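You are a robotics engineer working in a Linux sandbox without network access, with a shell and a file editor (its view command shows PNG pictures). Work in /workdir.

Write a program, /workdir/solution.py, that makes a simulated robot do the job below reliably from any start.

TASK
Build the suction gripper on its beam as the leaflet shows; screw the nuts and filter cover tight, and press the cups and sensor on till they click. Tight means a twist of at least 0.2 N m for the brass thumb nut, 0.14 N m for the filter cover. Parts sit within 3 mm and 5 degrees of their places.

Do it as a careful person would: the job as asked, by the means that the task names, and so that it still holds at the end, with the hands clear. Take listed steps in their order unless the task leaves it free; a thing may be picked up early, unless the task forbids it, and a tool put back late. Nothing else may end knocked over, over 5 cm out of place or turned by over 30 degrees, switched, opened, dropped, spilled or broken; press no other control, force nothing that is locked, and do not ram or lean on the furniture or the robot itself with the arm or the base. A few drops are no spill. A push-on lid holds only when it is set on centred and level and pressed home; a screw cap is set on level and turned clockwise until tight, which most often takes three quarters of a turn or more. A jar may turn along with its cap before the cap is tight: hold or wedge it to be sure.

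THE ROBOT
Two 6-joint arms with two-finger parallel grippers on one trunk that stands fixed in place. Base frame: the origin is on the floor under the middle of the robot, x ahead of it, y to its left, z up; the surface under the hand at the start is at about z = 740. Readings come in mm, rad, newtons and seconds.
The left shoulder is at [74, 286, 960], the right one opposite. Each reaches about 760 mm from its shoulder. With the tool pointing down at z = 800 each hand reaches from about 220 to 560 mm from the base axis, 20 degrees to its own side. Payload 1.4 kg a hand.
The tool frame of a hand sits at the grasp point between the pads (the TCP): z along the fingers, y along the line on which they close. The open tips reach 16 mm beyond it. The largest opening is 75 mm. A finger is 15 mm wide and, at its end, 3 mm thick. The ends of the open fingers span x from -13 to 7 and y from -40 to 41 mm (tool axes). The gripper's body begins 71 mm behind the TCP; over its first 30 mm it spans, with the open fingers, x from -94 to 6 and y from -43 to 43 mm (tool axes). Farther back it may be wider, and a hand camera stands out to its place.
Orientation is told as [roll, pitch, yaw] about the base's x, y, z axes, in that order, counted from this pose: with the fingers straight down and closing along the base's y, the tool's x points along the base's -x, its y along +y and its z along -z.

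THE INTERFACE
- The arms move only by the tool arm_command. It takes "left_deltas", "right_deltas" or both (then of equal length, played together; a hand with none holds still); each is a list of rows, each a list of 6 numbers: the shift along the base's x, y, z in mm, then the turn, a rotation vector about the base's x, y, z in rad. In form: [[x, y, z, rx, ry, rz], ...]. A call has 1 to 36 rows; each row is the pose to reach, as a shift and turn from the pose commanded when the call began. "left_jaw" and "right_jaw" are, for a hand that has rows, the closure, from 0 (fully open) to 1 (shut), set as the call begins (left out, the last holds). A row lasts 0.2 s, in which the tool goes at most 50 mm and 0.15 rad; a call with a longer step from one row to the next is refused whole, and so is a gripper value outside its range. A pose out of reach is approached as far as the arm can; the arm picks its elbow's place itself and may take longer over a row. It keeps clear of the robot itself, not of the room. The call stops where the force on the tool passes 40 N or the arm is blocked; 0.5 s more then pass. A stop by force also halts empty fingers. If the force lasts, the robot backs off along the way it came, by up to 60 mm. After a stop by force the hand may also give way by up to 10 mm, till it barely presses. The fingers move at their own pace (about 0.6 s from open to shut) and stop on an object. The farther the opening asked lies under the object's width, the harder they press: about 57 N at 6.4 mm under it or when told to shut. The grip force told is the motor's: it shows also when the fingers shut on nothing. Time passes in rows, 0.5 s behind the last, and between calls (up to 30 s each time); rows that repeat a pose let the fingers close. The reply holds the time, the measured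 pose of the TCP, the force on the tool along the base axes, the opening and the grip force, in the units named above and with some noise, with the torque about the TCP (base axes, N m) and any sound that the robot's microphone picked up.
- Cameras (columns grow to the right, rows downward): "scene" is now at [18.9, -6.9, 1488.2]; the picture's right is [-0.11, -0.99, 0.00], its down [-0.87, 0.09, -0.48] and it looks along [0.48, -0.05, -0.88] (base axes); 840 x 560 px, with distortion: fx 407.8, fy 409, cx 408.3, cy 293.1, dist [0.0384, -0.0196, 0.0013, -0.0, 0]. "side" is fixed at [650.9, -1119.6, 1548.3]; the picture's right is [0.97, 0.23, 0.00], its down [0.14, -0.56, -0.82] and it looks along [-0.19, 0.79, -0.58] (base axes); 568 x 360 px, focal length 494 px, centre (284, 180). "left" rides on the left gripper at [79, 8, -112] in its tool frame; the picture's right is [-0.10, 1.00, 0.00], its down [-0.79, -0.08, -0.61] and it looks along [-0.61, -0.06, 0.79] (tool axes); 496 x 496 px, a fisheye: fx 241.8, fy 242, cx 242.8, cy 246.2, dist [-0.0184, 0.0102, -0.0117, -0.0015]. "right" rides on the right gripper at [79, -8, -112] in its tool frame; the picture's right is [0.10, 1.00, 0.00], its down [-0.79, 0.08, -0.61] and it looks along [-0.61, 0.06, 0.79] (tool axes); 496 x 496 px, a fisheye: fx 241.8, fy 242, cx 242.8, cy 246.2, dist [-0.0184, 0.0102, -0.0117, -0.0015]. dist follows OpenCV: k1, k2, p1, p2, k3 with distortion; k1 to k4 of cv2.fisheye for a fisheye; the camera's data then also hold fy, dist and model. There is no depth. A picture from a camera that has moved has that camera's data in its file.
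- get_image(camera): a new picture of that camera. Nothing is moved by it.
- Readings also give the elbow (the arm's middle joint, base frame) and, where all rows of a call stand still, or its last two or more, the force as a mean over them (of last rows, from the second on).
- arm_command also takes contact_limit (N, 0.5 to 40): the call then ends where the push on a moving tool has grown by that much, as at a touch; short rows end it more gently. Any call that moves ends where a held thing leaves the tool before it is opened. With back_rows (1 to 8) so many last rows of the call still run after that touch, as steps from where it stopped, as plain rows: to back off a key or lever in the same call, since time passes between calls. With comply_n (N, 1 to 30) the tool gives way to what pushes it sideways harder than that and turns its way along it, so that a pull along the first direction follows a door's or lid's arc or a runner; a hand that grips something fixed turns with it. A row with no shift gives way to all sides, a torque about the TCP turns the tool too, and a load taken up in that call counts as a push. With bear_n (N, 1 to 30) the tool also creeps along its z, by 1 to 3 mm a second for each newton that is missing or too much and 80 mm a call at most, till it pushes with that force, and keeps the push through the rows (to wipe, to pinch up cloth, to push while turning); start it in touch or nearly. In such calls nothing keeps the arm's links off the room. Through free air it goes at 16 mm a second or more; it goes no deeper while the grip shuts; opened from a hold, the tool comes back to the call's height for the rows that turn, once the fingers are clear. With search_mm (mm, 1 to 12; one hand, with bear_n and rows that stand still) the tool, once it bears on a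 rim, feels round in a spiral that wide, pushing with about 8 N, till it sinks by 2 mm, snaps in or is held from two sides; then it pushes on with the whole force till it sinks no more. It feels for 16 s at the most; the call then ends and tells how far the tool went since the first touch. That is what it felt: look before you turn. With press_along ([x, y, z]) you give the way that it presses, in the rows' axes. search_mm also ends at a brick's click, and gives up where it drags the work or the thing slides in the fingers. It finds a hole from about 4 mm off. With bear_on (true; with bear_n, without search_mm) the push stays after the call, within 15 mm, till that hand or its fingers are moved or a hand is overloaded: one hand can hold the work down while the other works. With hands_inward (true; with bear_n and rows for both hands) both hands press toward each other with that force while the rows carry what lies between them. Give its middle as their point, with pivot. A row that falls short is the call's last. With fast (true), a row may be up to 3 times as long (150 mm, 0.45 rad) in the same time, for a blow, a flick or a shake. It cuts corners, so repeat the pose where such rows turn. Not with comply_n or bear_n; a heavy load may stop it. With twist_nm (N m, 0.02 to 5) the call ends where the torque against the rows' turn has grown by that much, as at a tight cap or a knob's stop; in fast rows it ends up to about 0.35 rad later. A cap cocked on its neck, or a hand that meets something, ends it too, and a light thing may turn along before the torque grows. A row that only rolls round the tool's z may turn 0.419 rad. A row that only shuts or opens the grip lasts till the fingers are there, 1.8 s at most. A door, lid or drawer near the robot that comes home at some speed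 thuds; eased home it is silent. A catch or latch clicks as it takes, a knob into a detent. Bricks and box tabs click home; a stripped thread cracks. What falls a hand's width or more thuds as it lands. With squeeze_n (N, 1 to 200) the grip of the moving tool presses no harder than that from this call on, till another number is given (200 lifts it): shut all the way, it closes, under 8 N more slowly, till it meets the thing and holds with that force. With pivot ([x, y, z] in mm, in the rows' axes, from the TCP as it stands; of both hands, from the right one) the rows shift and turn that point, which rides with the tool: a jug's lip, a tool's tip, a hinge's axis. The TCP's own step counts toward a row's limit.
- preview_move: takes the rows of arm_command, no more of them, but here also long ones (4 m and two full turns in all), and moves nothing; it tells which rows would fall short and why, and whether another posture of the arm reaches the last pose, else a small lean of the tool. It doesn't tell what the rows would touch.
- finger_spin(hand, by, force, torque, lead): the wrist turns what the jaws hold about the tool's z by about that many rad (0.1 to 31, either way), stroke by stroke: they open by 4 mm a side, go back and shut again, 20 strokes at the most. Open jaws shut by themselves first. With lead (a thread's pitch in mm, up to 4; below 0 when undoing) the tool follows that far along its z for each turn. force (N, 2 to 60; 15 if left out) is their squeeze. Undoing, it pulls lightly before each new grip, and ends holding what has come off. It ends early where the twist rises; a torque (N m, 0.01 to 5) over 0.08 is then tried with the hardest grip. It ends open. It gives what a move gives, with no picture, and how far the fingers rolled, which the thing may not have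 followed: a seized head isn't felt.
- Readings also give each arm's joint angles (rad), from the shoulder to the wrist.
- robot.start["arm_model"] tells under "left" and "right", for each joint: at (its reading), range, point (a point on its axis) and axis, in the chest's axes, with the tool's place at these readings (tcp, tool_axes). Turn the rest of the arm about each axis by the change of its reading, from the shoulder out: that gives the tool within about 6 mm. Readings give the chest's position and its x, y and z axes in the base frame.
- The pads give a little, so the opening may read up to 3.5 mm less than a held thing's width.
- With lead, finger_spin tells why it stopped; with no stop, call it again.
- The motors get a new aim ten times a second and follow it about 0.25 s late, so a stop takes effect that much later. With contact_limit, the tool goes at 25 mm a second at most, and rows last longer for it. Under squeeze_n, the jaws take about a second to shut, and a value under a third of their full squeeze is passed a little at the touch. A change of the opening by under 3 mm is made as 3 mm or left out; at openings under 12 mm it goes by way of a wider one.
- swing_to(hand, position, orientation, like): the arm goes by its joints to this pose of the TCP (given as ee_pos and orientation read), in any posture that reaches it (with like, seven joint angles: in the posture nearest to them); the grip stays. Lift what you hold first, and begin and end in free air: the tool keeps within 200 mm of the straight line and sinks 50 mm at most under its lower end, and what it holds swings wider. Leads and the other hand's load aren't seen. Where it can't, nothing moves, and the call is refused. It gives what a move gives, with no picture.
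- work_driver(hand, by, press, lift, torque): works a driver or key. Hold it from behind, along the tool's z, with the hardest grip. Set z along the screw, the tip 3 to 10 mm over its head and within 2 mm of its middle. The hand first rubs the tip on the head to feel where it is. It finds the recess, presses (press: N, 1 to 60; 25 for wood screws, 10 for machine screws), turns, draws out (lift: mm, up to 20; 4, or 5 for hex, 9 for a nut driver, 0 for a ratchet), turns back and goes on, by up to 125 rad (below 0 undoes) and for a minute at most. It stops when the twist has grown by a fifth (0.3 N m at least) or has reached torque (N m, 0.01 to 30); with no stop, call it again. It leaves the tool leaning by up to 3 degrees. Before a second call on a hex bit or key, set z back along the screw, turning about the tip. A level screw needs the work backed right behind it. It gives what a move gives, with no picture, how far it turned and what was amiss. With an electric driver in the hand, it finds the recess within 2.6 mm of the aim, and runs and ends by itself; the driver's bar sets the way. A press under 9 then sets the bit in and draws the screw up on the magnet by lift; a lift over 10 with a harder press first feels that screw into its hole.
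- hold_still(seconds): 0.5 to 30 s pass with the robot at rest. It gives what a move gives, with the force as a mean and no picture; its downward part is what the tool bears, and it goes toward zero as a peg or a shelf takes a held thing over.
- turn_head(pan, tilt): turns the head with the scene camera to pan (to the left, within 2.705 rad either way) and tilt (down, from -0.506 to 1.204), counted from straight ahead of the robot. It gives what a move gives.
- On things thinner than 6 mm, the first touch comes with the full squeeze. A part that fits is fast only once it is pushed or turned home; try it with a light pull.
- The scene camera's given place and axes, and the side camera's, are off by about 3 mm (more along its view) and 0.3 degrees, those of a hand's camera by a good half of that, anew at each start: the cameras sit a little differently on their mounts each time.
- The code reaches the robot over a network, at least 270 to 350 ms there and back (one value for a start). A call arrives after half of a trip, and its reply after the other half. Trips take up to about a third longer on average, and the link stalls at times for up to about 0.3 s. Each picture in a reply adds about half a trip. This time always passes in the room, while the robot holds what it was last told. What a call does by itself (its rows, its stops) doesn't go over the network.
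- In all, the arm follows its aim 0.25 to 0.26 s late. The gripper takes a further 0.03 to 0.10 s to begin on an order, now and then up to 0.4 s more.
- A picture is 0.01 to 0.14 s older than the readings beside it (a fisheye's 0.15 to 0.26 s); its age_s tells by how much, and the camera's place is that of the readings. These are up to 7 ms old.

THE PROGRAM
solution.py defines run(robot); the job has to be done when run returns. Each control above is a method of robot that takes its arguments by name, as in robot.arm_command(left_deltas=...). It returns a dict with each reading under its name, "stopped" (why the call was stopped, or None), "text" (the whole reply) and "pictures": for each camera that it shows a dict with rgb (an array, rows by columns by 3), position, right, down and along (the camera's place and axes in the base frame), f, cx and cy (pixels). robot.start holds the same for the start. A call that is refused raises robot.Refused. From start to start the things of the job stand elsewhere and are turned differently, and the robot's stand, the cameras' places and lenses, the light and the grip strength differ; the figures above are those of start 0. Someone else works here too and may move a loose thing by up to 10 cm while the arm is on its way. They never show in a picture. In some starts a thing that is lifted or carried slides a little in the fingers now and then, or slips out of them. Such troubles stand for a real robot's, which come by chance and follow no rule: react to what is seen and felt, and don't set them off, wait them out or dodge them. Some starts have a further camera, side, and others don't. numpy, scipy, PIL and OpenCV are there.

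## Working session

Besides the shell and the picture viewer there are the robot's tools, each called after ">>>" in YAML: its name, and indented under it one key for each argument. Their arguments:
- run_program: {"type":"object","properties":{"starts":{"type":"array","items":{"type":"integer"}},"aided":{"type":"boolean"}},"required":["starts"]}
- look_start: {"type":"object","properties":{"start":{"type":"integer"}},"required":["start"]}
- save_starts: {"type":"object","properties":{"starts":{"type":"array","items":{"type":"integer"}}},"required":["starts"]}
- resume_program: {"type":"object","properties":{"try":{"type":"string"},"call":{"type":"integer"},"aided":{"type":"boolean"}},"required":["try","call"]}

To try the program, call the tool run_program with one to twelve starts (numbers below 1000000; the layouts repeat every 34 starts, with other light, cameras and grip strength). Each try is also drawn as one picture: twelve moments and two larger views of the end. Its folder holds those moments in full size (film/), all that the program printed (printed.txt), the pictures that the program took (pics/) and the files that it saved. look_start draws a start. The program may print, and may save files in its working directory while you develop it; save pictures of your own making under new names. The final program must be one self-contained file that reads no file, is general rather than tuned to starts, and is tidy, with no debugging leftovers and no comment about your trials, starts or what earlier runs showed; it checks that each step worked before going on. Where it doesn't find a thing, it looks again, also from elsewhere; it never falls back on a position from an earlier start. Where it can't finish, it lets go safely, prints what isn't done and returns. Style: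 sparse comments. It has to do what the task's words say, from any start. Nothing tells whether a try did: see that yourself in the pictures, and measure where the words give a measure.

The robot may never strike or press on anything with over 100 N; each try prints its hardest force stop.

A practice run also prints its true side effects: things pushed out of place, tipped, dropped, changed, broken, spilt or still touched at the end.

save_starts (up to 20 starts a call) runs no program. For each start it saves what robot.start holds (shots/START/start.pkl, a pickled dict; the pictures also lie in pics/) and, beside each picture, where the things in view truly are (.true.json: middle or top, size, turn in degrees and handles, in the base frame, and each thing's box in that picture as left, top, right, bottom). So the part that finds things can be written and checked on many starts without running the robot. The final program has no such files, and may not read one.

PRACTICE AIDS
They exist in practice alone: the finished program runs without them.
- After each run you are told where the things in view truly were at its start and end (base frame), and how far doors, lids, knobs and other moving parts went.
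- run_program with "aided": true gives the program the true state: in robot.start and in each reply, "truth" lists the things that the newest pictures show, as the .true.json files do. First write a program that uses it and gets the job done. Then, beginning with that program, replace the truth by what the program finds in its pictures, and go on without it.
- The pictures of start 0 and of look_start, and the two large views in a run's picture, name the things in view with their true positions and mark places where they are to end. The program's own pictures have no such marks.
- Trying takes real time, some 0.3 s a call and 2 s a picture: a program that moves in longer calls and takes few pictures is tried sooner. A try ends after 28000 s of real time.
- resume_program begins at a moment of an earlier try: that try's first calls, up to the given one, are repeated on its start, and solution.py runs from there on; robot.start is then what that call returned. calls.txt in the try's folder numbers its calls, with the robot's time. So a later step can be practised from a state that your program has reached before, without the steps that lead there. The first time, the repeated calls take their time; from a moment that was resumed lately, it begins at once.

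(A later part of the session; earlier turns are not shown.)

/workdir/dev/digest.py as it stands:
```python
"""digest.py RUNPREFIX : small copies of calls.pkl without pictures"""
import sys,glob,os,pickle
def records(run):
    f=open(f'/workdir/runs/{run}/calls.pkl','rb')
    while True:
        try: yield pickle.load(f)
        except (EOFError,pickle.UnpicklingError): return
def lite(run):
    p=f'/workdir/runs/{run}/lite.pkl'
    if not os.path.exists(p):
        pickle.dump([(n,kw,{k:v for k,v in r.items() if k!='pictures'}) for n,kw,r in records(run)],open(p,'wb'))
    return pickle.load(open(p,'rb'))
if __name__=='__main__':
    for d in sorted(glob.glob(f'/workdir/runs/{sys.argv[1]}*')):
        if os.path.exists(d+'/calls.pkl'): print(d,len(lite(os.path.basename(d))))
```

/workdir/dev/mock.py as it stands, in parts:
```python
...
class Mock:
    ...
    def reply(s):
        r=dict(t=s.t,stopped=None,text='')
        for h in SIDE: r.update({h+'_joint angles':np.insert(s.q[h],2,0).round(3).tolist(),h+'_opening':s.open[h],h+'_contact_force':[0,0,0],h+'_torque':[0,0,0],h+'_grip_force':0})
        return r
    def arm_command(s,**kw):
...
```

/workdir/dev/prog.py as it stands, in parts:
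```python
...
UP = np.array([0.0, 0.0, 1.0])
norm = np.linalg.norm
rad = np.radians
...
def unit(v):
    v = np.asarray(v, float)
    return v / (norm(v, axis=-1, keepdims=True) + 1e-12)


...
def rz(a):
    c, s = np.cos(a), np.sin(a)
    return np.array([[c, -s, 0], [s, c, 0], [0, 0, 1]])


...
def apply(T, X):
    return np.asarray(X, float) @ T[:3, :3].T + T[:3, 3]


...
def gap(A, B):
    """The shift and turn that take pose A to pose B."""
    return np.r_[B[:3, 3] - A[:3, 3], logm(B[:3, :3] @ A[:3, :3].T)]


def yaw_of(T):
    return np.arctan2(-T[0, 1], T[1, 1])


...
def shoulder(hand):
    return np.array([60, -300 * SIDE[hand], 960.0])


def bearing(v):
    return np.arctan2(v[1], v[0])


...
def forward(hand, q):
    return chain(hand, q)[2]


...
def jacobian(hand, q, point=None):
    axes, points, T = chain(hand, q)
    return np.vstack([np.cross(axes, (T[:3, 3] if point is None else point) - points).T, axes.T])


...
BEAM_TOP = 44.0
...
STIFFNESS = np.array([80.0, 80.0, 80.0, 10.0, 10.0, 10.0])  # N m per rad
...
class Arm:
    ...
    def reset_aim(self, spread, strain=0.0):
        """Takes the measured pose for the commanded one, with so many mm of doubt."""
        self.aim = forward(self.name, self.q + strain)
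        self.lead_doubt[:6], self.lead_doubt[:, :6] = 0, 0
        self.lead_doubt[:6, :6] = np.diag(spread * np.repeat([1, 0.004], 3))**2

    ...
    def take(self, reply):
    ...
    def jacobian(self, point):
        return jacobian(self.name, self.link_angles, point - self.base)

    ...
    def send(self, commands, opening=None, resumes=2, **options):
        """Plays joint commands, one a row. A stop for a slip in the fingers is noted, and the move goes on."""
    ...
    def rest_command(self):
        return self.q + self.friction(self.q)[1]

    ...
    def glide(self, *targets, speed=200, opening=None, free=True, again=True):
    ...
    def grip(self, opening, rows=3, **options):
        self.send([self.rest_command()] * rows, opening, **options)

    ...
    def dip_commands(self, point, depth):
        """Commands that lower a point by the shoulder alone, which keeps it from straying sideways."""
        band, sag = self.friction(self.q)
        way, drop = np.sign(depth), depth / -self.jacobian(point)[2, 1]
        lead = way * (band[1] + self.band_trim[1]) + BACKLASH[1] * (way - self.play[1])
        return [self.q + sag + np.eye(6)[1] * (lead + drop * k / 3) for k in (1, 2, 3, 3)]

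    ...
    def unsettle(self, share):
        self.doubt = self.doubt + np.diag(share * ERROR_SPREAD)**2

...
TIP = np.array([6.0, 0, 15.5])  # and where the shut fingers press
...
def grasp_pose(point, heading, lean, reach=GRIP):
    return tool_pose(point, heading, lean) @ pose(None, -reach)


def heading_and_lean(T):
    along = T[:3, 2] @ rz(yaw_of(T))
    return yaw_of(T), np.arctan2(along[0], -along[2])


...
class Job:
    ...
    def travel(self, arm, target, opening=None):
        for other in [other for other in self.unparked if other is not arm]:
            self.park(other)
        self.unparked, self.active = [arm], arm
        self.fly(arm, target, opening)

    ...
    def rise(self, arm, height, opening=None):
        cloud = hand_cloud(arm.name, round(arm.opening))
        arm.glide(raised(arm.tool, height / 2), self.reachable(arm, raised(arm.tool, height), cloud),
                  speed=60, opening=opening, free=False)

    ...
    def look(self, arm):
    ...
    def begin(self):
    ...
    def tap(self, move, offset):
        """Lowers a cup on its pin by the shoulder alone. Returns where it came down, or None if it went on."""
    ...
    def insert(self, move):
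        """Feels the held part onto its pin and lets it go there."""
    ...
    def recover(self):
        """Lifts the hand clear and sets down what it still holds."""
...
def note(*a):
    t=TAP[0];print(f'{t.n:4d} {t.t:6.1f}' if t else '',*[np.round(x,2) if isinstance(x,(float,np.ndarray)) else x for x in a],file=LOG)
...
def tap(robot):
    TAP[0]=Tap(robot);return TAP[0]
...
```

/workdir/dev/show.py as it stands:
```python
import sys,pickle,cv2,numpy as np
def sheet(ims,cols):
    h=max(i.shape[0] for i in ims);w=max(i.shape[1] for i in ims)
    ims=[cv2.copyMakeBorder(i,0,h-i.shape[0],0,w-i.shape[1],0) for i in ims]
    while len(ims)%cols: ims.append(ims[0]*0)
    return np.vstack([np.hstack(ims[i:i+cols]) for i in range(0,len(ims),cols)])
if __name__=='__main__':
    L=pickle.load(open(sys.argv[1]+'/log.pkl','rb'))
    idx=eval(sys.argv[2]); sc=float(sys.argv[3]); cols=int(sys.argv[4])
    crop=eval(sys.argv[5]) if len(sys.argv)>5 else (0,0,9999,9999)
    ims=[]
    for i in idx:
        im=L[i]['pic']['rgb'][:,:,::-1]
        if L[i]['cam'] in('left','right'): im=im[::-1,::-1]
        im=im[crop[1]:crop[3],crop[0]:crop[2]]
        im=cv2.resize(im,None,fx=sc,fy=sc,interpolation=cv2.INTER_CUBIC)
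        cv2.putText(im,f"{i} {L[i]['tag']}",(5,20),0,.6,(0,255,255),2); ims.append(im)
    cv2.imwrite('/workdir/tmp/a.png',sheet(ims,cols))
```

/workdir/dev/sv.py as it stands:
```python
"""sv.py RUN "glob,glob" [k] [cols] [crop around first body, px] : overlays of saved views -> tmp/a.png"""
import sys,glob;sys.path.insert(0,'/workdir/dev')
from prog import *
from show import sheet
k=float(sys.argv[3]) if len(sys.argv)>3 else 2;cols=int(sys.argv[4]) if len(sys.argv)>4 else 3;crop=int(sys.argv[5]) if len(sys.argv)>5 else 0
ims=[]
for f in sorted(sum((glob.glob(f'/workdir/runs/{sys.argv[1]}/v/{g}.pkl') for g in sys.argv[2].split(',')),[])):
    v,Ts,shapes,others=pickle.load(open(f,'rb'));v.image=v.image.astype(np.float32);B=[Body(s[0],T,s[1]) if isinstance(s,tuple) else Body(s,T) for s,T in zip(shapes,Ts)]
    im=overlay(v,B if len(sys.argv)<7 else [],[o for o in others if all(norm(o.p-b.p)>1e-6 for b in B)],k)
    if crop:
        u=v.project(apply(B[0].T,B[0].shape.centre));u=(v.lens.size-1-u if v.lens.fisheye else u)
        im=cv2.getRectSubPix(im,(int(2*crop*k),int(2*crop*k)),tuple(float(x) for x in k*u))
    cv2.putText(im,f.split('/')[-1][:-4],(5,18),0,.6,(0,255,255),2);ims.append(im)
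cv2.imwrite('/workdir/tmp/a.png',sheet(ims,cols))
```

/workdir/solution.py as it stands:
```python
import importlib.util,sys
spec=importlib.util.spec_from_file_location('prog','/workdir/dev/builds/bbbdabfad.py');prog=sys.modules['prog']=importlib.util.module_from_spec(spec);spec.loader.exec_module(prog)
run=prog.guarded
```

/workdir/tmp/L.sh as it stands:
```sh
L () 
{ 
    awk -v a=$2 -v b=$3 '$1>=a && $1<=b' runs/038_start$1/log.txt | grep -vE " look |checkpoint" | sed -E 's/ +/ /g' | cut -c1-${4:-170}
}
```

```bash
cd /workdir; cat build.py | head -40; cat > dev/x/x4.py <<'E'
def run(robot):
    robot=tap(robot);job=Job(robot);job.begin();arm=job.arms[0];b=job.world.beam
    P=apply(b.T,np.array([0,-92.,BEAM_TOP]));head=bearing(P-shoulder('left'))
    def state(tag,point):
        note(tag,'tip',(apply(arm.tool,TIP)-point)@rz(head),'F',arm.force@rz(head),'lean',np.degrees(heading_and_lean(arm.tool)[1]),'STOP '+arm.reply['stopped'][:50] if arm.reply['stopped'] else '')
    def trial(name,lag,fwd,rows,n):
        note('-----',name,lag,fwd,rows,n)
        job.travel(arm,grasp_pose(P+UP*20,head,rad(42),TIP));arm.grip(0,4,squeeze_n=10);job.look(arm)
        arm.glide(grasp_pose(P+UP*3,head,rad(42),TIP),speed=40);arm.send(arm.dip_commands(apply(arm.tool,TIP),5))
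        point,rest=apply(arm.tool,TIP),arm.rest_command()
        J=jacobian('left',rest+arm.offset,point-arm.base)[:3];f=rz(head)@[fwd,0,-1]
        cmd=lambda F: rest+1e-3*F*(f@J)/STIFFNESS
        give=gap(forward('left',rest),forward('left',cmd(10)))[:3]/10
        top=min(24,lag/norm(give))
        for F in np.linspace(0,top,4)[1:] if lag else ():
            r=arm.send([cmd(F)]*3);state('ramp %.1f'%F,point)
            if r['stopped']: break
        way=unit(give)
        for k in range(n):
            if arm.reply['stopped']: break
            arm.take(robot.arm_command(left_deltas=[[0]*6]*rows,bear_n=float(22*(way@f)),press_along=way.tolist()));state('bear',point)
        if not arm.reply['stopped']:
            arm.take(robot.arm_command(left_deltas=[[*(k*way),0,0,0] for k in (5,10,15,20)],contact_limit=0.5));state('off',point)
        arm.reset_aim(6.0,-arm.load/STIFFNESS*(not arm.reply['stopped']));arm.unsettle(0.08)
        job.rise(arm,25);job.look(arm)
    for a in [('asis',98,0,12,3),('short ramp',60,0,12,4),('short bears',90,0,3,9),('no ramp',0,0,24,4),('fwd.2',90,.2,12,3),('fwd.35',90,.35,12,3),('long ramp',140,.35,12,0)]:
        try: trial(*a)
        except (Trouble,robot.Refused) as e: note('TROUBLE',e);job.recover()
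E
python3 build.py dev/x/x4.py
```

```text
"""build.py            -> dev/prog.py only
   build.py dev [RESUME] -> solution.py that loads src + hook (development only)
   build.py FILE       -> the same with FILE appended
   build.py final      -> self-contained solution.py"""
import glob,sys,hashlib,re
src=''.join(open(f).read() for f in sorted(glob.glob('/workdir/src/*.py')))
mode=sys.argv[1] if len(sys.argv)>1 else None
full=src+open('/workdir/dev/hook.py').read()+(open(mode).read() if mode not in(None,'final','dev') else '')
if len(sys.argv)>2: full+=f'\nRESUME={sys.argv[2]!r}\n'
open('/workdir/dev/prog.py','w').write(full)
if mode=='final':
    out=''.join(l for l in src.splitlines(True) if not re.match(r'\s*(note|snap|checkpoint|probe_note)\(|\s*robot = tap\(|\s*job = restored\(|\s*C0 = ',l))
    compile(out,'solution.py','exec');open('/workdir/solution.py','w').write(out)
elif mode:
    f='/workdir/dev/builds/b%s.py'%hashlib.md5(full.encode()).hexdigest()[:8];open(f,'w').write(full)
    open('/workdir/solution.py','w').write(f'''import importlib.util,sys
spec=importlib.util.spec_from_file_location('prog',{f!r});prog=sys.modules['prog']=importlib.util.module_from_spec(spec);spec.loader.exec_module(prog)
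run=prog.guarded
''')
```

>>> run_program:
  starts: [4]
  aided: true

```text
start 4: the program ran to its end; ended at 224 s after 110 calls; force stops 0; side effects: none; picture: runs/039_start4/film.png
truly, at the start (base frame, mm): blue cross arm middle [331.0, 90.0, 763.0], turned 11.0 degrees; blue cross arm middle [472.0, -75.0, 763.0], turned 2.0 degrees; blue cross arm middle [411.0, 380.0, 763.0], turned 89.0 degrees; blue cross arm middle [368.0, 270.0, 763.0], turned 8.0 degrees; white filter element middle [536.0, -279.0, 748.0], turned -7.0 degrees; brass thumb nut middle [405.0, -25.0, 747.0], turned -76.0 degrees; red suction cup middle [649.0, -170.0, 751.0], turned -12.0 degrees; red suction cup middle [298.0, -268.0, 751.0], turned -122.0 degrees; brass thumb nut middle [545.0, 405.0, 747.0], turned -72.0 degrees; red suction cup middle [386.0, -391.0, 751.0], turned 138.0 degrees; red suction cup middle [386.0, 40.0, 751.0], turned -27.0 degrees; brass thumb nut middle [427.0, 253.0, 747.0], turned -139.0 degrees; red suction cup middle [439.0, -288.0, 751.0], turned -142.0 degrees; red suction cup middle [464.0, -232.0, 751.0], turned 125.0 degrees; brass thumb nut middle [439.0, 322.0, 747.0], turned -5.0 degrees; red suction cup middle [466.0, 116.0, 751.0], turned -155.0 degrees
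truly, at the end (base frame, mm): blue cross arm middle [331.0, 90.0, 763.0], turned 11.0 degrees; blue cross arm middle [472.0, -75.0, 763.0], turned 2.0 degrees; blue cross arm middle [411.0, 380.0, 763.0], turned 89.0 degrees; blue cross arm middle [368.0, 270.0, 763.0], turned 8.0 degrees; white filter element middle [536.0, -279.0, 748.0], turned -7.0 degrees; brass thumb nut middle [405.0, -25.0, 747.0], turned -76.0 degrees; red suction cup middle [649.0, -170.0, 751.0], turned -12.0 degrees; red suction cup middle [298.0, -268.0, 751.0], turned -122.0 degrees; brass thumb nut middle [545.0, 405.0, 747.0], turned -72.0 degrees; red suction cup middle [386.0, -391.0, 751.0], turned 138.0 degrees; red suction cup middle [386.0, 40.0, 751.0], turned -27.0 degrees; brass thumb nut middle [427.0, 253.0, 747.0], turned -139.0 degrees; red suction cup middle [439.0, -288.0, 751.0], turned -142.0 degrees; red suction cup middle [464.0, -232.0, 751.0], turned 125.0 degrees; brass thumb nut middle [439.0, 322.0, 747.0], turned -5.0 degrees; red suction cup middle [466.0, 116.0, 751.0], turned -155.0 degrees
```

```bash
cd /workdir; grep -E "\-----|tip|TROUBLE|Trace|Error" runs/039_start4/log.txt | sed -E 's/ +/ /g' | cut -c1-150
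```

```text
 30 64.2 ----- asis 98 0 12 3
 37 92.5 ramp 3.4 tip [-0.26 0. -0.15] F [-2.38 0.09 2.19] lean 41.8 
 38 94.0 ramp 6.8 tip [-0.7 0.01 -0.42] F [-1.01 0.09 4.19] lean 41.68 
 39 95.5 ramp 10.2 tip [-1.86 0.12 -2.53] F [ 0.81 -0.43 7.36] lean 41.4 
 40 99.2 bear tip [10.21 -0.03 -2.55] F [ 2.32 -0.17 12.55] lean 49.51 STOP stopped in row 12 (left hand): the arm was blocked
 42 101.7 ----- short ramp 60 0 12 4
 48 111.9 ramp 2.1 tip [ 0. -0. 0.] F [-2.18 0.11 1.97] lean 41.15 
 49 113.4 ramp 4.2 tip [ 0. -0. 0.] F [-0.57 0.01 2.84] lean 41.15 
 50 115.0 ramp 6.3 tip [-0.62 0.01 -1.38] F [0.42 0.12 4.61] lean 40.97 
 51 118.7 bear tip [10.45 -0.24 -2.36] F [ 3.26 -0.3 9.93] lean 50.78 STOP stopped in row 12 (left hand): the arm was blocked
 53 121.0 ----- short bears 90 0 3 9
 59 131.1 ramp 3.1 tip [ 0. -0. 0.] F [-0.81 -0.19 2.96] lean 41.66 
 60 132.6 ramp 6.3 tip [-0.04 -0.36 -0.02] F [ 1.83 -0.82 4.89] lean 41.65 
 61 134.0 ramp 9.4 tip [-1.42 -0.3 -2.27] F [ 1.23 -0.17 6.79] lean 41.31 
 62 135.5 bear tip [-2.24 -0.29 -4.93] F [ 2.22 -1.1 11.12] lean 42.55 
 63 137.0 bear tip [-2. -0.29 -5.12] F [ 1.44 -0.23 13.43] lean 43.86 
 64 139.0 bear tip [ 8.47 -0.42 -1.67] F [ 2.33 -0.22 12.46] lean 47.83 STOP stopped in row 3 (left hand): the arm was blocked 
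 66 141.3 ----- no ramp 0 0 24 4
 72 155.9 bear tip [14.61 -0.14 -3.22] F [ 3.38 -0.05 8.11] lean 56.36 STOP stopped in row 24 (left hand): the arm was blocked
 74 158.2 ----- fwd.2 90 0.2 12 3
 80 168.9 ramp 3.7 tip [-0.4 0. -0.52] F [-2.05 0.15 2.54] lean 41.82 
 81 170.3 ramp 7.4 tip [-0.4 0. -0.52] F [-0.77 0.04 5.33] lean 41.82 
 82 171.8 ramp 11.2 tip [-0.8 0.01 -1.78] F [-2.08 0.47 8.41] lean 41.7 
 83 175.1 bear tip [-2.19 0.03 -5.81] F [-1.31 0.12 14.87] lean 43.73 
 84 178.8 bear tip [16.58 -0.2 -1.64] F [-0.45 -0.15 14.13] lean 51.34 STOP stopped in row 12 (left hand): the arm was blocked
 86 181.1 ----- fwd.35 90 0.35 12 3
 92 191.3 ramp 4.3 tip [-0.7 0.01 -2.48] F [ 0.9 -0.01 1.81] lean 41.91 
 93 192.8 ramp 8.6 tip [-1.05 0.01 -3.71] F [ 0.05 -0.06 4.48] lean 41.79 
 94 194.2 ramp 12.9 tip [-1.8 0.02 -5.08] F [-1.11 -0.34 8.55] lean 41.62 
 95 197.4 bear tip [-2.87 0.04 -8.61] F [-1.63 -0.28 14.87] lean 43.19 
 96 200.7 bear tip [-1.92 0.02 -9.54] F [-3.57 -0.61 17.34] lean 44.27 
 97 204.5 bear tip [19.97 0.75 -6.54] F [ 0.08 -0.14 12.58] lean 52.5 STOP stopped in row 12 (left hand): the arm was blocked
 99 206.7 ----- long ramp 140 0.35 12 0
 105 217.0 ramp 6.8 tip [-0.75 0.01 -1.76] F [-1.92 -0.02 3.71] lean 41.18 
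 106 218.5 ramp 13.6 tip [-1.5 0.02 -3.13] F [-0.37 -0.01 9.83] lean 41.01 
 107 219.9 ramp 20.4 tip [-1.86 0.02 -4.36] F [-2.93 -0.28 15.73] lean 40.89 
 108 221.2 off tip [-0.55 0.01 -1.75] F [-1.33 -0.6 1.2 ] lean 41.27 STOP stopped in row 2 (left hand): the force on the too
```

```bash
cd /workdir; cat > dev/x/x4.py <<'E'
def run(robot):
    robot=tap(robot);job=Job(robot);job.begin();arm=job.arms[0];b=job.world.beam
    P=apply(b.T,np.array([0,-92.,BEAM_TOP]));head=bearing(P-shoulder('left'))
    def state(tag,point):
        note(tag,'tip',(apply(arm.tool,TIP)-point)@rz(head),'F',arm.force@rz(head),'lean',np.degrees(heading_and_lean(arm.tool)[1]),'lag',norm(gap(arm.tool,arm.aim)[:3]),norm(gap(arm.tool,arm.aim)[3:]),'STOP '+arm.reply['stopped'][:50] if arm.reply['stopped'] else '')
    def trial(lean,fwd,steps,rows):
        note('-----',lean,fwd,rows)
        job.travel(arm,grasp_pose(P+UP*20,head,rad(lean),TIP));arm.grip(0,4,squeeze_n=10);job.look(arm)
        arm.glide(grasp_pose(P+UP*3,head,rad(lean),TIP),speed=40);arm.send(arm.dip_commands(apply(arm.tool,TIP),5))
        point,rest=apply(arm.tool,TIP),arm.rest_command()
        J=jacobian('left',rest+arm.offset,point-arm.base)[:3];f=rz(head)@[fwd,0,-1]
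        cmd=lambda F: rest+1e-3*F*(f@J)/STIFFNESS
        for F in steps:
            r=arm.send([cmd(F)]*rows);state('ramp %.1f'%F,point)
            if r['stopped']: break
        else: arm.send([cmd(F*s) for s in (.8,.6,.4,.2,0,0)]);state('off',point)
        arm.unsettle(0.08);job.rise(arm,25);job.look(arm)
    for a in [(42,0,(7,14,21,28),3),(42,0,(8,10,12,14,16,18,20,22),3),(42,.2,(8,16,20,24,28),3),(42,.35,(8,16,20,24,28),3),(42,0,(8,16,24),2),(48,.35,(8,16,20,24,28),3)]:
        try: trial(*a)
        except (Trouble,robot.Refused) as e: note('TROUBLE',e);job.recover()
E
python3 build.py dev/x/x4.py
```

```text
(no output)
```

>>> run_program:
  starts: [4]
  aided: true

```text
start 4: the program ran to its end; ended at 170 s after 88 calls; force stops 0; side effects: none; picture: runs/040_start4/film.png
truly, at the start (base frame, mm): blue cross arm middle [331.0, 90.0, 763.0], turned 11.0 degrees; blue cross arm middle [472.0, -75.0, 763.0], turned 2.0 degrees; blue cross arm middle [411.0, 380.0, 763.0], turned 89.0 degrees; blue cross arm middle [368.0, 270.0, 763.0], turned 8.0 degrees; white filter element middle [536.0, -279.0, 748.0], turned -7.0 degrees; brass thumb nut middle [405.0, -25.0, 747.0], turned -76.0 degrees; red suction cup middle [649.0, -170.0, 751.0], turned -12.0 degrees; red suction cup middle [298.0, -268.0, 751.0], turned -122.0 degrees; brass thumb nut middle [545.0, 405.0, 747.0], turned -72.0 degrees; red suction cup middle [386.0, -391.0, 751.0], turned 138.0 degrees; red suction cup middle [386.0, 40.0, 751.0], turned -27.0 degrees; brass thumb nut middle [427.0, 253.0, 747.0], turned -139.0 degrees; red suction cup middle [439.0, -288.0, 751.0], turned -142.0 degrees; red suction cup middle [464.0, -232.0, 751.0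], turned 125.0 degrees; brass thumb nut middle [439.0, 322.0, 747.0], turned -5.0 degrees; red suction cup middle [466.0, 116.0, 751.0], turned -155.0 degrees
truly, at the end (base frame, mm): blue cross arm middle [331.0, 90.0, 763.0], turned 11.0 degrees; blue cross arm middle [472.0, -75.0, 763.0], turned 2.0 degrees; blue cross arm middle [411.0, 380.0, 763.0], turned 89.0 degrees; blue cross arm middle [368.0, 270.0, 763.0], turned 8.0 degrees; white filter element middle [536.0, -279.0, 748.0], turned -7.0 degrees; brass thumb nut middle [405.0, -25.0, 747.0], turned -76.0 degrees; red suction cup middle [649.0, -170.0, 751.0], turned -12.0 degrees; red suction cup middle [298.0, -268.0, 751.0], turned -122.0 degrees; brass thumb nut middle [545.0, 405.0, 747.0], turned -72.0 degrees; red suction cup middle [386.0, -391.0, 751.0], turned 138.0 degrees; red suction cup middle [386.0, 40.0, 751.0], turned -27.0 degrees; brass thumb nut middle [427.0, 253.0, 747.0], turned -139.0 degrees; red suction cup middle [439.0, -288.0, 751.0], turned -142.0 degrees; red suction cup middle [464.0, -232.0, 751.0], turned 125.0 degrees; brass thumb nut middle [439.0, 322.0, 747.0], turned -5.0 degrees; red suction cup middle [466.0, 116.0, 751.0], turned -155.0 degrees
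```

```bash
cd /workdir; grep -E "\-----|tip|TROUBLE|Trace|Error" runs/040_start4/log.txt | sed -E 's/ +/ /g' | cut -c1-130
```

```text
 30 63.2 ----- 42 0 3
 37 88.5 ramp 7.0 tip [-0.9 0.01 -1.77] F [0.59 0.2 5.09] lean 41.8 lag 55.13 0.15 
 38 90.7 ramp 14.0 tip [-0.64 0.01 -1.61] F [ 3.39 -0.46 10.79] lean 41.87 lag 11.54 0.03 STOP stopped in row 4 (left hand): the a
 40 93.0 ----- 42 0 3
 46 103.3 ramp 8.0 tip [-1.19 0.01 -2.13] F [ 2.08 -0.26 7.77] lean 41.28 lag 63.03 0.17 
 47 104.8 ramp 10.0 tip [-1.19 0.01 -2.13] F [ 3.14 -0.32 9.58] lean 41.28 lag 81.54 0.22 
 48 106.8 ramp 12.0 tip [-0.53 0.01 -1.46] F [ 2.14 -0.09 11.15] lean 41.42 lag 11.38 0.03 STOP stopped in row 3 (left hand): the 
 50 109.0 ----- 42 0.2 3
 56 119.1 ramp 8.0 tip [-0.93 0.01 -1.98] F [1.23 0.4 8.11] lean 41.11 lag 50.56 0.13 
 57 121.2 ramp 16.0 tip [-0.38 0. -1.35] F [ 0.22 -0.27 15.05] lean 41.25 lag 11.49 0.03 STOP stopped in row 4 (left hand): the ar
 59 123.5 ----- 42 0.35 3
 65 133.4 ramp 8.0 tip [-0.57 0.01 -0.75] F [-0.6 -0.33 7.88] lean 41.62 lag 43.28 0.1 
 66 135.0 ramp 16.0 tip [-1.4 0.01 -2.98] F [-3.05 -0.3 14.16] lean 41.4 lag 94.73 0.22 
 67 136.7 ramp 20.0 tip [-1.4 0.01 -2.98] F [-5.36 -0.3 18.29] lean 41.4 lag 121.24 0.28 
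 68 138.7 ramp 24.0 tip [-0.05 0. -0.84] F [-7.43 0.01 22.39] lean 41.77 lag 11.42 0.03 STOP stopped in row 3 (left hand): the arm
 70 140.9 ----- 42 0 2
 76 150.8 ramp 8.0 tip [-1.19 0.01 -2.14] F [-0.39 0.46 6.6 ] lean 41.28 lag 62.82 0.18 
 77 152.7 ramp 16.0 tip [-0.79 0.01 -1.62] F [-1.23 -0.25 4.2 ] lean 41.36 lag 11.13 0.02 STOP stopped in row 3 (left hand): the a
 79 155.0 ----- 48 0.35 3
 85 165.4 ramp 8.0 tip [-0.61 0.01 -0.77] F [-0.69 -0.06 5.19] lean 47.79 lag 49.61 0.12 
 86 167.5 ramp 16.0 tip [ 1.32 -0.01 -0.08] F [-1.55 0.17 11.16] lean 48.26 lag 9.57 0.02 STOP stopped in row 4 (left hand): the a
```

```bash
cd /workdir; cat > tmp/b3.py <<'E'
import sys,re;sys.path.insert(0,'/workdir/dev')
from prog import *
from digest import lite
def show(run,n,h,F,fwd,L):
    q=np.delete(L[n-1][2][h+'_joint angles'],2);T=forward(h,q);p=apply(T,TIP);f=rz(yaw_of(T))@[fwd,0,-1]
    dq=1e-3*F*(f@jacobian(h,q,p)[:3])/STIFFNESS;A=forward(h,q+dq);e=gap(T,A)
    tq=jacobian(h,q).T@np.r_[1e-3*np.array(L[n][2].get(h+'_mean force')),L[n][2][h+'_torque']]
    print(run[-7:],n,'BLK' if L[n][2]['stopped'] else '   ',F,fwd,'dq',np.round(dq[1:4],3).tolist(),'e',np.round(e[:3]@rz(yaw_of(T)))[[0,2]],'%.0f %.2f'%(norm(e[:3]),norm(e[3:])),'qc %.2f'%(q+dq)[2],'Fread %.1f'%norm(L[n][2].get(h+'_mean force')))
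L=lite('040_start4')
for n,F,fwd in [(38,14,0),(47,10,0),(48,12,0),(57,16,.2),(66,16,.35),(67,20,.35),(68,24,.35),(86,16,.35)]: show('040_start4',n,'left',F,fwd,L)
L=lite('039_start4');show('039_start4',107,'left',20.4,.35,L);show('039_start4',39,'left',10.2,0,L)
for run in ('038_start8','038_start12'):
    L=lite(run);last=None
    for l in open(f'/workdir/runs/{run}/log.txt'):
        if ' press ' in l: h=l.split()[4]
        if '  force ' in l: last=int(l.split()[0]),float(l.split()[3])
        if ' pressed ' in l and last: show(run,last[0],h,last[1],0,L)
E
python3 tmp/b3.py
```

```text
_start4 38 BLK 14 0 dq [0.108, 0.067, 0.192] e [ -87. -101.] 133 0.37 qc 1.02 Fread 11.3
_start4 47     10 0 dq [0.077, 0.047, 0.135] e [-59. -75.] 95 0.26 qc 1.01 Fread 10.1
_start4 48 BLK 12 0 dq [0.092, 0.057, 0.163] e [-73. -88.] 114 0.31 qc 1.02 Fread 11.4
_start4 57 BLK 16 0.2 dq [0.116, 0.064, 0.144] e [ -77. -101.] 127 0.32 qc 1.02 Fread 15.1
_start4 66     16 0.35 dq [0.112, 0.056, 0.094] e [-61. -94.] 112 0.26 qc 1.00 Fread 14.5
_start4 67     20 0.35 dq [0.139, 0.07, 0.116] e [ -78. -114.] 138 0.32 qc 1.02 Fread 19.1
_start4 68 BLK 24 0.35 dq [0.167, 0.083, 0.139] e [ -97. -133.] 165 0.39 qc 1.03 Fread 23.6
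_start4 86 BLK 16 0.35 dq [0.112, 0.057, 0.138] e [ -71. -101.] 124 0.31 qc 1.22 Fread 11.3
_start4 107     20.4 0.35 dq [0.143, 0.072, 0.117] e [ -80. -117.] 141 0.33 qc 0.99 Fread 16.0
_start4 39     10.2 0 dq [0.079, 0.049, 0.14] e [-61. -77.] 98 0.27 qc 1.00 Fread 7.4
_start8 1593     11.24 0 dq [0.084, 0.052, 0.135] e [-58. -76.] 96 0.27 qc 0.99 Fread 8.2
_start8 1616     11.18 0 dq [0.083, 0.051, 0.132] e [-57. -75.] 95 0.27 qc 0.96 Fread 7.7
_start8 1640     11.3 0 dq [0.084, 0.052, 0.135] e [-58. -75.] 95 0.27 qc 1.01 Fread 8.9
_start8 1668 BLK 11.17 0 dq [0.083, 0.052, 0.135] e [-58. -76.] 95 0.27 qc 0.97 Fread 7.8
_start8 1854     11.14 0 dq [0.082, 0.051, 0.131] e [-57. -74.] 93 0.26 qc 0.99 Fread 7.6
_start8 1882     11.01 0 dq [0.082, 0.051, 0.13] e [-56. -74.] 93 0.26 qc 0.95 Fread 7.1
_start8 1911     11.44 0 dq [0.084, 0.052, 0.135] e [-58. -75.] 95 0.27 qc 1.02 Fread 8.1
_start8 1939 BLK 11.31 0 dq [0.084, 0.052, 0.134] e [-58. -76.] 95 0.27 qc 0.96 Fread 8.6
_start8 2070     11.25 0 dq [0.084, 0.052, 0.135] e [-58. -75.] 95 0.27 qc 1.00 Fread 7.8
_start8 2098     11.09 0 dq [0.083, 0.052, 0.135] e [-58. -76.] 95 0.27 qc 0.96 Fread 9.4
_start8 2204 BLK 10.19 0 dq [0.077, 0.048, 0.133] e [-55. -74.] 92 0.26 qc 0.98 Fread 6.7
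_start8 2225 BLK 10.03 0 dq [0.077, 0.048, 0.135] e [-55. -75.] 93 0.26 qc 0.95 Fread 6.8
start12 865     16.87 0 dq [0.095, 0.063, 0.108] e [-63. -59.] 86 0.27 qc 1.65 Fread 12.5
start12 910     17.45 0 dq [0.095, 0.067, 0.144] e [-72. -61.] 95 0.31 qc 1.84 Fread 11.9
start12 939     17.08 0 dq [0.093, 0.066, 0.138] e [-70. -60.] 93 0.30 qc 1.83 Fread 11.3
start12 1041     14.91 0 dq [0.096, 0.061, 0.124] e [-63. -70.] 94 0.28 qc 1.33 Fread 9.8
start12 1128     16.29 0 dq [0.095, 0.064, 0.135] e [-69. -64.] 94 0.29 qc 1.66 Fread 11.3
start12 1176     19.58 0 dq [0.085, 0.066, 0.119] e [-67. -45.] 81 0.27 qc 2.17 Fread 16.7
start12 1231     19.58 0 dq [0.09, 0.071, 0.151] e [-77. -53.] 93 0.31 qc 2.14 Fread 12.5
start12 1298     17.55 0 dq [0.095, 0.067, 0.143] e [-73. -61.] 95 0.31 qc 1.85 Fread 12.7
```

```bash
cd /workdir; . tmp/L.sh; L 27 1325 1372 170 | grep -vE "refit|held|pin |blob" | head -32; L 12 898 923 170 | grep -E "above|touch|force|pressed"; L 20 904 928 170 | grep -E "above|touch|force|pressed"
```

```text
1326 2816.4 slid? 0.42 66 [-1.15 0.53 2.86 9.8 12.37 -0.07]
1326 2816.4 absent? cup [436.14 23.84 837. ] 0.25 69.0 0.99
1331 2824.3 slid? 0.4 67 [-1.43 1. 2.79 9.34 12.07 -0.02]
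1331 2824.3 absent? cup [436.28 24.38 837.54] 0.26 68.0 0.99
1334 2827.8 slid? 0.39 64 [-1.13 0.68 2.42 9.62 11.69 0.09]
1334 2827.8 absent? cup [437.03 25.13 838.03] 0.25 67.0 0.99
1334 2827.8 hover [0. 0.] [0.34 0.06] [ 1.89 0.06 12.9 ] [-0.11 -0.42] [([442.0, 21.0, 838.0], 180, 127.0, [826.0, 849.0])]
1336 2830.1 slid? 0.52 69 [ -0.48 0.38 0.93 -9.31 -11.63 -0.11]
1336 2830.1 TAP [0. 0.] [0.34 0.06] [1.42 0.05 3.98] 5.25 [-13.67 -0.14] [([441.0, 21.0, 828.0], 167, 128.0, [814.0, 842.0])]
1338 2832.3 slid? 0.51 68 [-0.13 0.05 0.49 -0.79 -1.07 0. ]
1338 2832.3 TAP [0. 0.] [0.34 0.06] [0.46 0.03 2.42] 2.83 [-13.91 -0.19] [([440.0, 22.0, 826.0], 167, 128.0, [812.0, 840.0])]
1342 2838.2 measure cup 0.17 153 [-0.03 0.08 -0.18 -0.87 -0.37 -0. ]
1342 2838.2 absent? cup [434.5 25.98 826.12] 0.17 153.0 0.99
1342 2838.2 press cup left [-37.5 30. ]
1349 2849.8 above [-1.27 -0.4 27.23] 1.5
1350 2851.4 touch [-3.22 -0.76 20.63]
1351 2852.8 force 3.46 [0. 0. 0.] [ 0.43 -0.01 0.86]
1352 2854.2 force 6.92 [-12.46 -0. -8.76] [ 0.42 -0.03 0.99]
1353 2855.6 force 10.37 [-29.43 -0.2 -23.14] [-0.53 -0.19 1.06]
1354 2857.1 force 13.83 [-42.93 -0.59 -33.84] [ 0.12 -0.19 1.42]
1355 2858.5 force 17.29 [-59.04 -0.99 -45.78] [-0.07 -0.04 1.24]
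1356 2861.7 bear [-113.36 -2.01 -93.28] [ 0.98 -0.24 3.63]
1357 2864.9 bear [-113.83 -3.36 -94.91] [-1.32 -0.94 21.56]
1358 2868.1 bear [-114.28 -3.25 -95.62] [-3.18 -1.42 27.82]
1359 2869.3 ! stopped=stopped in row 2 (left hand): the force on the tool changed by as much as was asked; the commanded pose now lies on the row's line, as far along as 
1362 2873.0 measure cup 0.0 0 [0. 0. 0. 0. 0. 0.]
1362 2873.0 pressed False 0.0 [([443.0, 20.0, 822.0], 135, 136.0, [806.0, 838.0])]
1369 2891.4 examine cup 0.15 [ 0.57 -1.37 -0.41 0.49 -1.79 -0. ]
1369 2891.4 TROUBLE Trouble('the cup does not sit on its seat')
 904 2224.3 above [-1.74 -0.02 27.96] 2.43
 905 2226.0 touch [-3.46 -0.02 21.86]
 906 2227.5 force 3.49 [-0.49 0.01 -0.16] [-0.69 0.11 1.62]
 907 2229.0 force 6.98 [-0.98 0.02 -0.31] [0.36 0.1 3.46]
 908 2230.6 force 10.47 [-1.84 0.04 -1.56] [ 0.54 -0.18 6.56]
 909 2232.0 force 13.96 [-2.96 0.07 -2.3 ] [1.21 0.33 8.79]
 910 2233.5 force 17.45 [-3.65 0.09 -5.63] [ 2.2 0.75 11.64]
 914 2244.8 ! stopped=stopped in row 2 (left hand): the force on the tool changed by as much as was asked; the commanded pose now lies on the row's line, as far along as 
 917 2248.6 pressed False 0.99 [([499.0, 166.0, 825.0], 0, 167.0, [814.0, 837.0])]
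 909 2113.5 above [-1.26 -0.32 26.93] 1.44
 910 2115.2 touch [-2.46 -0.38 21.92]
 911 2116.7 force 3.85 [-0. 0.18 0. ] [-0.64 -0. 1.93]
 912 2118.2 force 7.7 [-0.88 0.14 -0.96] [-0.21 0.06 3.57]
 913 2119.8 force 11.55 [-1.92 -0.06 -1.65] [ 0.77 -0.14 6.12]
 914 2121.3 force 15.4 [-5.18 -0.22 -5.47] [ 1.15 -0.98 9.25]
 915 2122.7 force 19.25 [-6.69 -0.29 -6.92] [ 1.69 -0.15 11.96]
 919 2133.8 ! stopped=stopped in row 2 (left hand): the force on the tool changed by as much as was asked; the commanded pose now lies on the row's line, as far along as 
 922 2137.7 pressed False 3.72 [([388.0, 71.0, 827.0], 0, 70.0, [815.0, 838.0])]
```

```bash
cd /workdir; . tmp/L.sh; L 11 752 803 190 | grep -E "closed|hover|TAP|held|touched|TROUBLE|slid| ! " | cut -c1-190; echo;  L 27 1511 1544 190 | grep -E "closed|hover|TAP|held|touched|TROUBLE|slid| ! "
```

```text
 764 1864.4 closed 20.7 3.7 [([419.0, -89.0, 751.0], 0, 70.0, [740.0, 763.0])]
 765 1865.9 ! stopped=stopped in row 4 (left hand): the held thing left the tool; the commanded pose is now the measured one stopped in row 4 (left hand)=the held thing left the tool; the co
 768 1871.6 held cup 0.6 95 [ 1.83 -1.73 -3.31 0.21 0.45 0. ] 20.4 range 1.53 -0.53
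 770 1874.2 held cup 0.64 91 [ 2.68 -1.36 -2.08 0.22 0.31 -0. ] 20.4 range 1.45 -0.54
 775 1880.5 held cup 0.65 91 [ 2.72 -1.42 -1.94 0.14 0.25 0. ] 20.4 range 1.42 -0.54
 775 1880.5 hover [0. 0.] [-0.3 -0.13] [ 1.34 -0.19 13.87] [ 0.54 -0.65] [([550.0, 75.0, 840.0], 9, 101.0, [826.0, 853.0])]
 777 1882.7 held cup 0.46 83 [-2.15 1.19 3.19 -0.05 -0.06 -0. ] 20.4 range -5.88 -0.55
 777 1882.7 slid? 0.88 75 [ 1.81 -1.02 1.92 2.93 6.77 0.08]
 777 1882.7 TAP [0. 0.] [-0.3 -0.13] [-0.66 0.19 9.01] 8.52 [ 8.68 -0.83] [([549.0, 75.0, 834.0], 9, 101.0, [820.0, 847.0])]
 779 1885.0 held cup 0.16 71 [ 0.12 -0.06 -0.04 0.11 -0.04 -0.03] 20.2 range -2.08 -0.54
 779 1885.0 slid? 0.87 83 [ 0.81 -0.42 2.37 -0.9 -2.52 -0.06]
 779 1885.0 TAP [0. 0.] [-0.3 -0.13] [-0.48 0.33 8.39] 8.04 [ 6.27 -1. ] [([548.0, 75.0, 834.0], 7, 100.0, [821.0, 847.0])]
 779 1885.0 touched [ 0.47 -0.19]
 784 1891.4 held cup 0.87 79 [ 0.72 -0.36 -0.39 0.03 -0.13 -0.01] 20.2 range -1.46 -0.52
 784 1891.4 hover [-0.38 0.12] [-0.33 -0.14] [ 0.97 -0.16 12.64] [ 5.69 -1.03] [([549.0, 75.0, 839.0], 6, 100.0, [826.0, 851.0])]
 786 1893.6 held cup 0.31 79 [-0.28 0.09 0.73 0.11 0.22 0. ] 20.2 range -2.91 -0.53
 786 1893.6 slid? 0.89 80 [-0.26 -0.02 2.58 -2.47 -5.67 -0.07]
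 786 1893.6 TAP [-0.38 0.12] [-0.33 -0.14] [-0.12 -0.06 7.63] 7.54 [ 0.3 -1.04] [([547.0, 76.0, 833.0], 1, 101.0, [822.0, 845.0])]
 786 1893.6 touched [-0.54 -0.13]
 795 1906.0 held cup 0.86 84 [ 0.17 -0.07 0. -0.11 -0.2 -0. ] 20.2 range -2.21 -0.51
 800 1912.3 held cup 0.11 84 [-0.03 0.06 0.06 0.01 -0.02 0.01] 20.2 range -2.45 -0.51
 800 1912.3 slid? 0.86 75 [ -0.51 0.59 2.25 -4.54 -10.45 -0.06]
 800 1912.3 TROUBLE Trouble('the cup has turned in the fingers')
 803 1916.9 held cup 0.86 73 [-0.21 0.11 0.13 -0.05 -0.27 0.05] 20.2 range -2.5 -0.54
 803 1916.9 TROUBLE Trouble('no place for the cup')

1523 3222.8 ! stopped=stopped in row 3 (left hand): the held thing left the tool; the commanded pose is now the measured one stopped in row 3 (left hand)=the held thing left the tool; the co
1526 3227.4 ! stopped=stopped in row 3 (left hand): the held thing left the tool; the commanded pose is now the measured one stopped in row 3 (left hand)=the held thing left the tool; the co
1527 3229.2 closed 20.5 1.7 [([305.0, 38.0, 752.0], 0, -172.0, [740.0, 763.0])]
1530 3234.0 held cup 0.49 64 [-1.07 0.09 -0.93 -0.12 0.17 -0. ] 20.5 range -1.47 -0.61
1530 3234.0 slid? 0.53 66 [-0.95 -0.09 -1.26 0.15 0.65 0. ]
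1532 3236.7 held cup 0.23 68 [-0.49 0.6 0.79 -0.04 -0.09 -0. ] 20.5 range -2.34 -0.62
1532 3236.7 slid? 0.52 63 [-0.33 0.28 1.28 -5.02 -6.67 0.01]
1536 3241.5 held cup 0.12 69 [ 0.18 -0.22 -0.13 -0.27 -0.31 -0. ] 20.2 range -0.87 -0.63
1536 3241.5 slid? 0.34 65 [ 0.08 -0.09 4.22 -1.1 -1.33 -0. ]
1536 3241.5 hover [0. 0.] [-0.13 -0.2 ] [ 0.82 -0.19 11.05] [-7.6 0.06] [([435.0, 25.0, 840.0], 26, -167.0, [823.0, 857.0]), ([445.0, 20.0, 822.0], 131, 141.0, [806.0, 839.0])]
1538 3243.8 held cup 0.22 69 [ 0.14 -0.39 -0.37 -0.49 -0.79 0.03] 20.2 range -0.63 -0.63
1538 3243.8 slid? 0.45 57 [ -0.58 0.26 5.12 -8.79 -11.59 0.15]
1538 3243.8 TAP [0. 0.] [-0.13 -0.2 ] [ 3.06 -0.44 15.26] 17.82 [-21.51 -0.01] [([435.0, 25.0, 840.0], 26, -168.0, [823.0, 857.0]), ([444.0, 20.0, 822.0], 131, 139.0, [806.0, 839.0])]
1540 3246.1 held cup 0.44 59 [-1.05 0.77 1.89 -1.14 -1.35 0.02] 20.2 range -3.55 -0.61
1540 3246.1 slid? 0.55 58 [-1.04 0.4 2.45 -2.72 -3.98 0.22]
1540 3246.1 TAP [0. 0.] [-0.13 -0.2 ] [ 2.42 -0.41 16.19] 18.2 [-23.07 0.04] [([435.0, 26.0, 840.0], 27, -168.0, [823.0, 857.0]), ([444.0, 20.0, 822.0], 131, 136.0, [806.0, 839.0])]
1541 3248.0 TROUBLE Trouble('the cup has turned in the fingers')
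1544 3251.6 held cup 0.6 56 [-0.35 0.16 0.72 -0.64 -0.87 0.07] 20.2 range -2.18 -0.6
1544 3251.6 TROUBLE Trouble('no place for the cup')
```

```bash
cd /workdir; . tmp/L.sh; L 4 1702 1756 150 | grep -E "closed|hover|twirl|push|force|bear|held|TROUBLE|measure| ! "; echo; L 4 1845 1944 110 | grep -E "twirl|push" | head -12; echo; L 4 2021 2070 150 | grep -E "closed|hover|twirl|push|force|bear|TROUBLE|measure| ! "
```

```text
1709 3773.6 closed 33.3 29.0 []
1713 3781.9 held sensor 0.54 125 [-0.82 -0.11 0.06 0.08 0.92 0.01] 33.3 range 0.0 -0.0
1720 3792.2 held sensor 0.55 121 [-0.12 0.03 0.06 0.06 0.28 0.03] 33.3 range 0.0 -0.0
1722 3795.7 hover [0.62 0. ] [ 0.97 0.22 10.56] [-0.09 0.19] []
1723 3798.7 twirl sensor [-1.33 0.36 6.78] [ 2.3 -0.7 3.5] 33.3
1731 3809.8 held sensor 0.55 121 [-0.1 0. 0.05 0.01 0.11 0.01] 33.3 range 0.0 -0.0
1732 3811.9 hover [-0.62 0. ] [-0.21 0.12 11.29] [-0.01 0.16] []
1733 3815.0 twirl sensor [-2.51 0.09 6.39] [1.5 0.3 2.5] 33.3
1734 3816.9 push [-2.54 0.36 5.25] [-0.89 -0.05 11.18]
1735 3818.8 push [-2.87 0.45 4.3 ] [-1.16 -0.16 13.91]
1735 3818.8 push [-2.87 0.45 4.3 ] [-1.16 -0.16 13.91]
1736 3820.3 force 3.91 [-0.3 0.45 12.01] [-0.85 -0.26 6.93]
1737 3821.8 force 7.81 [-0.43 0.48 11.9 ] [ 1.5 -0.6 7.27]
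1738 3823.3 force 11.72 [-0.42 0.48 11.89] [ 0.98 -0.14 10.42]
1739 3824.7 force 15.62 [-0.52 0.51 11.6 ] [ 0.91 -0.2 13.54]
1740 3826.2 force 19.53 [-1.46 0.77 11. ] [ 1.31 -0.32 18.04]
1741 3829.4 bear [-4.68 1.65 6.45] [ 1.05 -0.93 21.95]
1742 3832.7 bear [-4.89 1.71 6.36] [ 0.01 -0.67 24.89]
1743 3836.0 bear [-4.59 1.63 6.26] [-0.35 -0.77 25.96]
1744 3837.2 ! stopped=stopped in row 2 (left hand): the force on the tool changed by as much as was asked; the commanded pose now lies on the row's li
1748 3842.8 measure sensor 0.11 156 [-0.13 -0.01 -0.67 -0.61 -1.42 0.34]
1754 3857.6 TROUBLE Trouble('the sensor does not sit on its seat')

1869 4086.1 twirl sensor [-3.78 1.44 6.76] [ 2.4 -1.9 3.7] 33.6
1878 4101.3 twirl sensor [-3.71 -0.25 7.73] [ 3.1 -0.79 6.9 ] 33.6
1885 4113.4 twirl sensor [0.49 0.35 9.02] [ 1.2 -1. 4. ] 33.6
1893 4127.1 twirl sensor [-3.86 -0.16 8.32] [ 1.9 -0.5 3.1] 33.6
1899 4137.6 twirl sensor [0.48 0.43 7.88] [ 2. -0.1 4.2] 33.6
1907 4151.1 twirl sensor [2.14 0.27 8.83] [ 1.4 -1.7 3.6] 33.6
1918 4169.0 twirl sensor [-0.19 -4.05 10.26] [ 2.7 -0.69 6.3 ] 33.6
1925 4181.1 twirl sensor [-2.27 2.06 8.95] [ 3.6 -1.29 6.8 ] 33.6
1935 4198.0 twirl sensor [-5.4 -1.96 7.68] [ 1.2 -0.3 3.5] 33.6
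1942 4210.2 twirl sensor [ 0.56 -1.28 7.52] [ 3.2 -0.89 4.5 ] 33.6

2028 4375.2 closed 33.3 30.8 []
2040 4394.4 hover [-0.12 0. ] [ 0.19 0.13 11.15] [-0.03 0.12] []
2041 4397.5 twirl sensor [-1.52 -0.87 7.39] [ 2.7 -0.99 3.6 ] 33.3
2046 4404.9 hover [-1.38 0. ] [-1.02 -0.09 10.92] [0.21 0.24] []
2047 4408.0 twirl sensor [-1.98 -0.51 8.51] [ 3.1 -0.49 5.3 ] 33.3
2052 4415.3 hover [1.38 0. ] [ 1.88 0.11 11.42] [-0.08 -0.17] []
2053 4418.3 twirl sensor [1.94 0.28 5.48] [ 2.2 -0.8 0.7] 33.3
2054 4420.1 push [ 1.27 0.06 -1.55] [0.53 0.25 6.75]
2055 4421.8 push [ 1.13 0.1 -0.77] [0.05 0.72 1.2 ]
2055 4421.8 push [ 1.13 0.1 -0.77] [0.05 0.72 1.2 ]
2056 4423.3 force 3.74 [-1.56 0.17 10.5 ] [ 0.77 -0.34 1.11]
2057 4424.7 force 7.48 [-1.69 0.2 10.38] [ 2.5 -0.1 3.29]
2058 4426.2 force 11.21 [-2.16 0.33 9.58] [ 2.35 -0.47 6.4 ]
2059 4427.6 force 14.95 [-2.48 0.41 8.62] [ 2.43 -0.18 10.46]
2060 4429.1 force 18.69 [-3.81 0.77 7.5 ] [ 1.83 -0.2 14.22]
2061 4432.4 ! heard=snap
2061 4432.4 bear [-5.17 1.13 2.43] [ 2.66 -0.73 20.04]
2062 4433.5 ! stopped=stopped in row 1 (left hand): the force on the tool changed by as much as was asked; the commanded pose now lies on the row's li
2066 4438.8 measure sensor 0.6 156 [ 0.3 0.13 0.1 -0.1 0.6 0.02]
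```

```bash
cd /workdir; python3 dev/sv.py 038_start4 "171[0-9]_held*,172[0-9]_held*,174[0-9]_m*,204[0-9]_held*,206*_m*" 3 4 60
```

```text
(no output)
```

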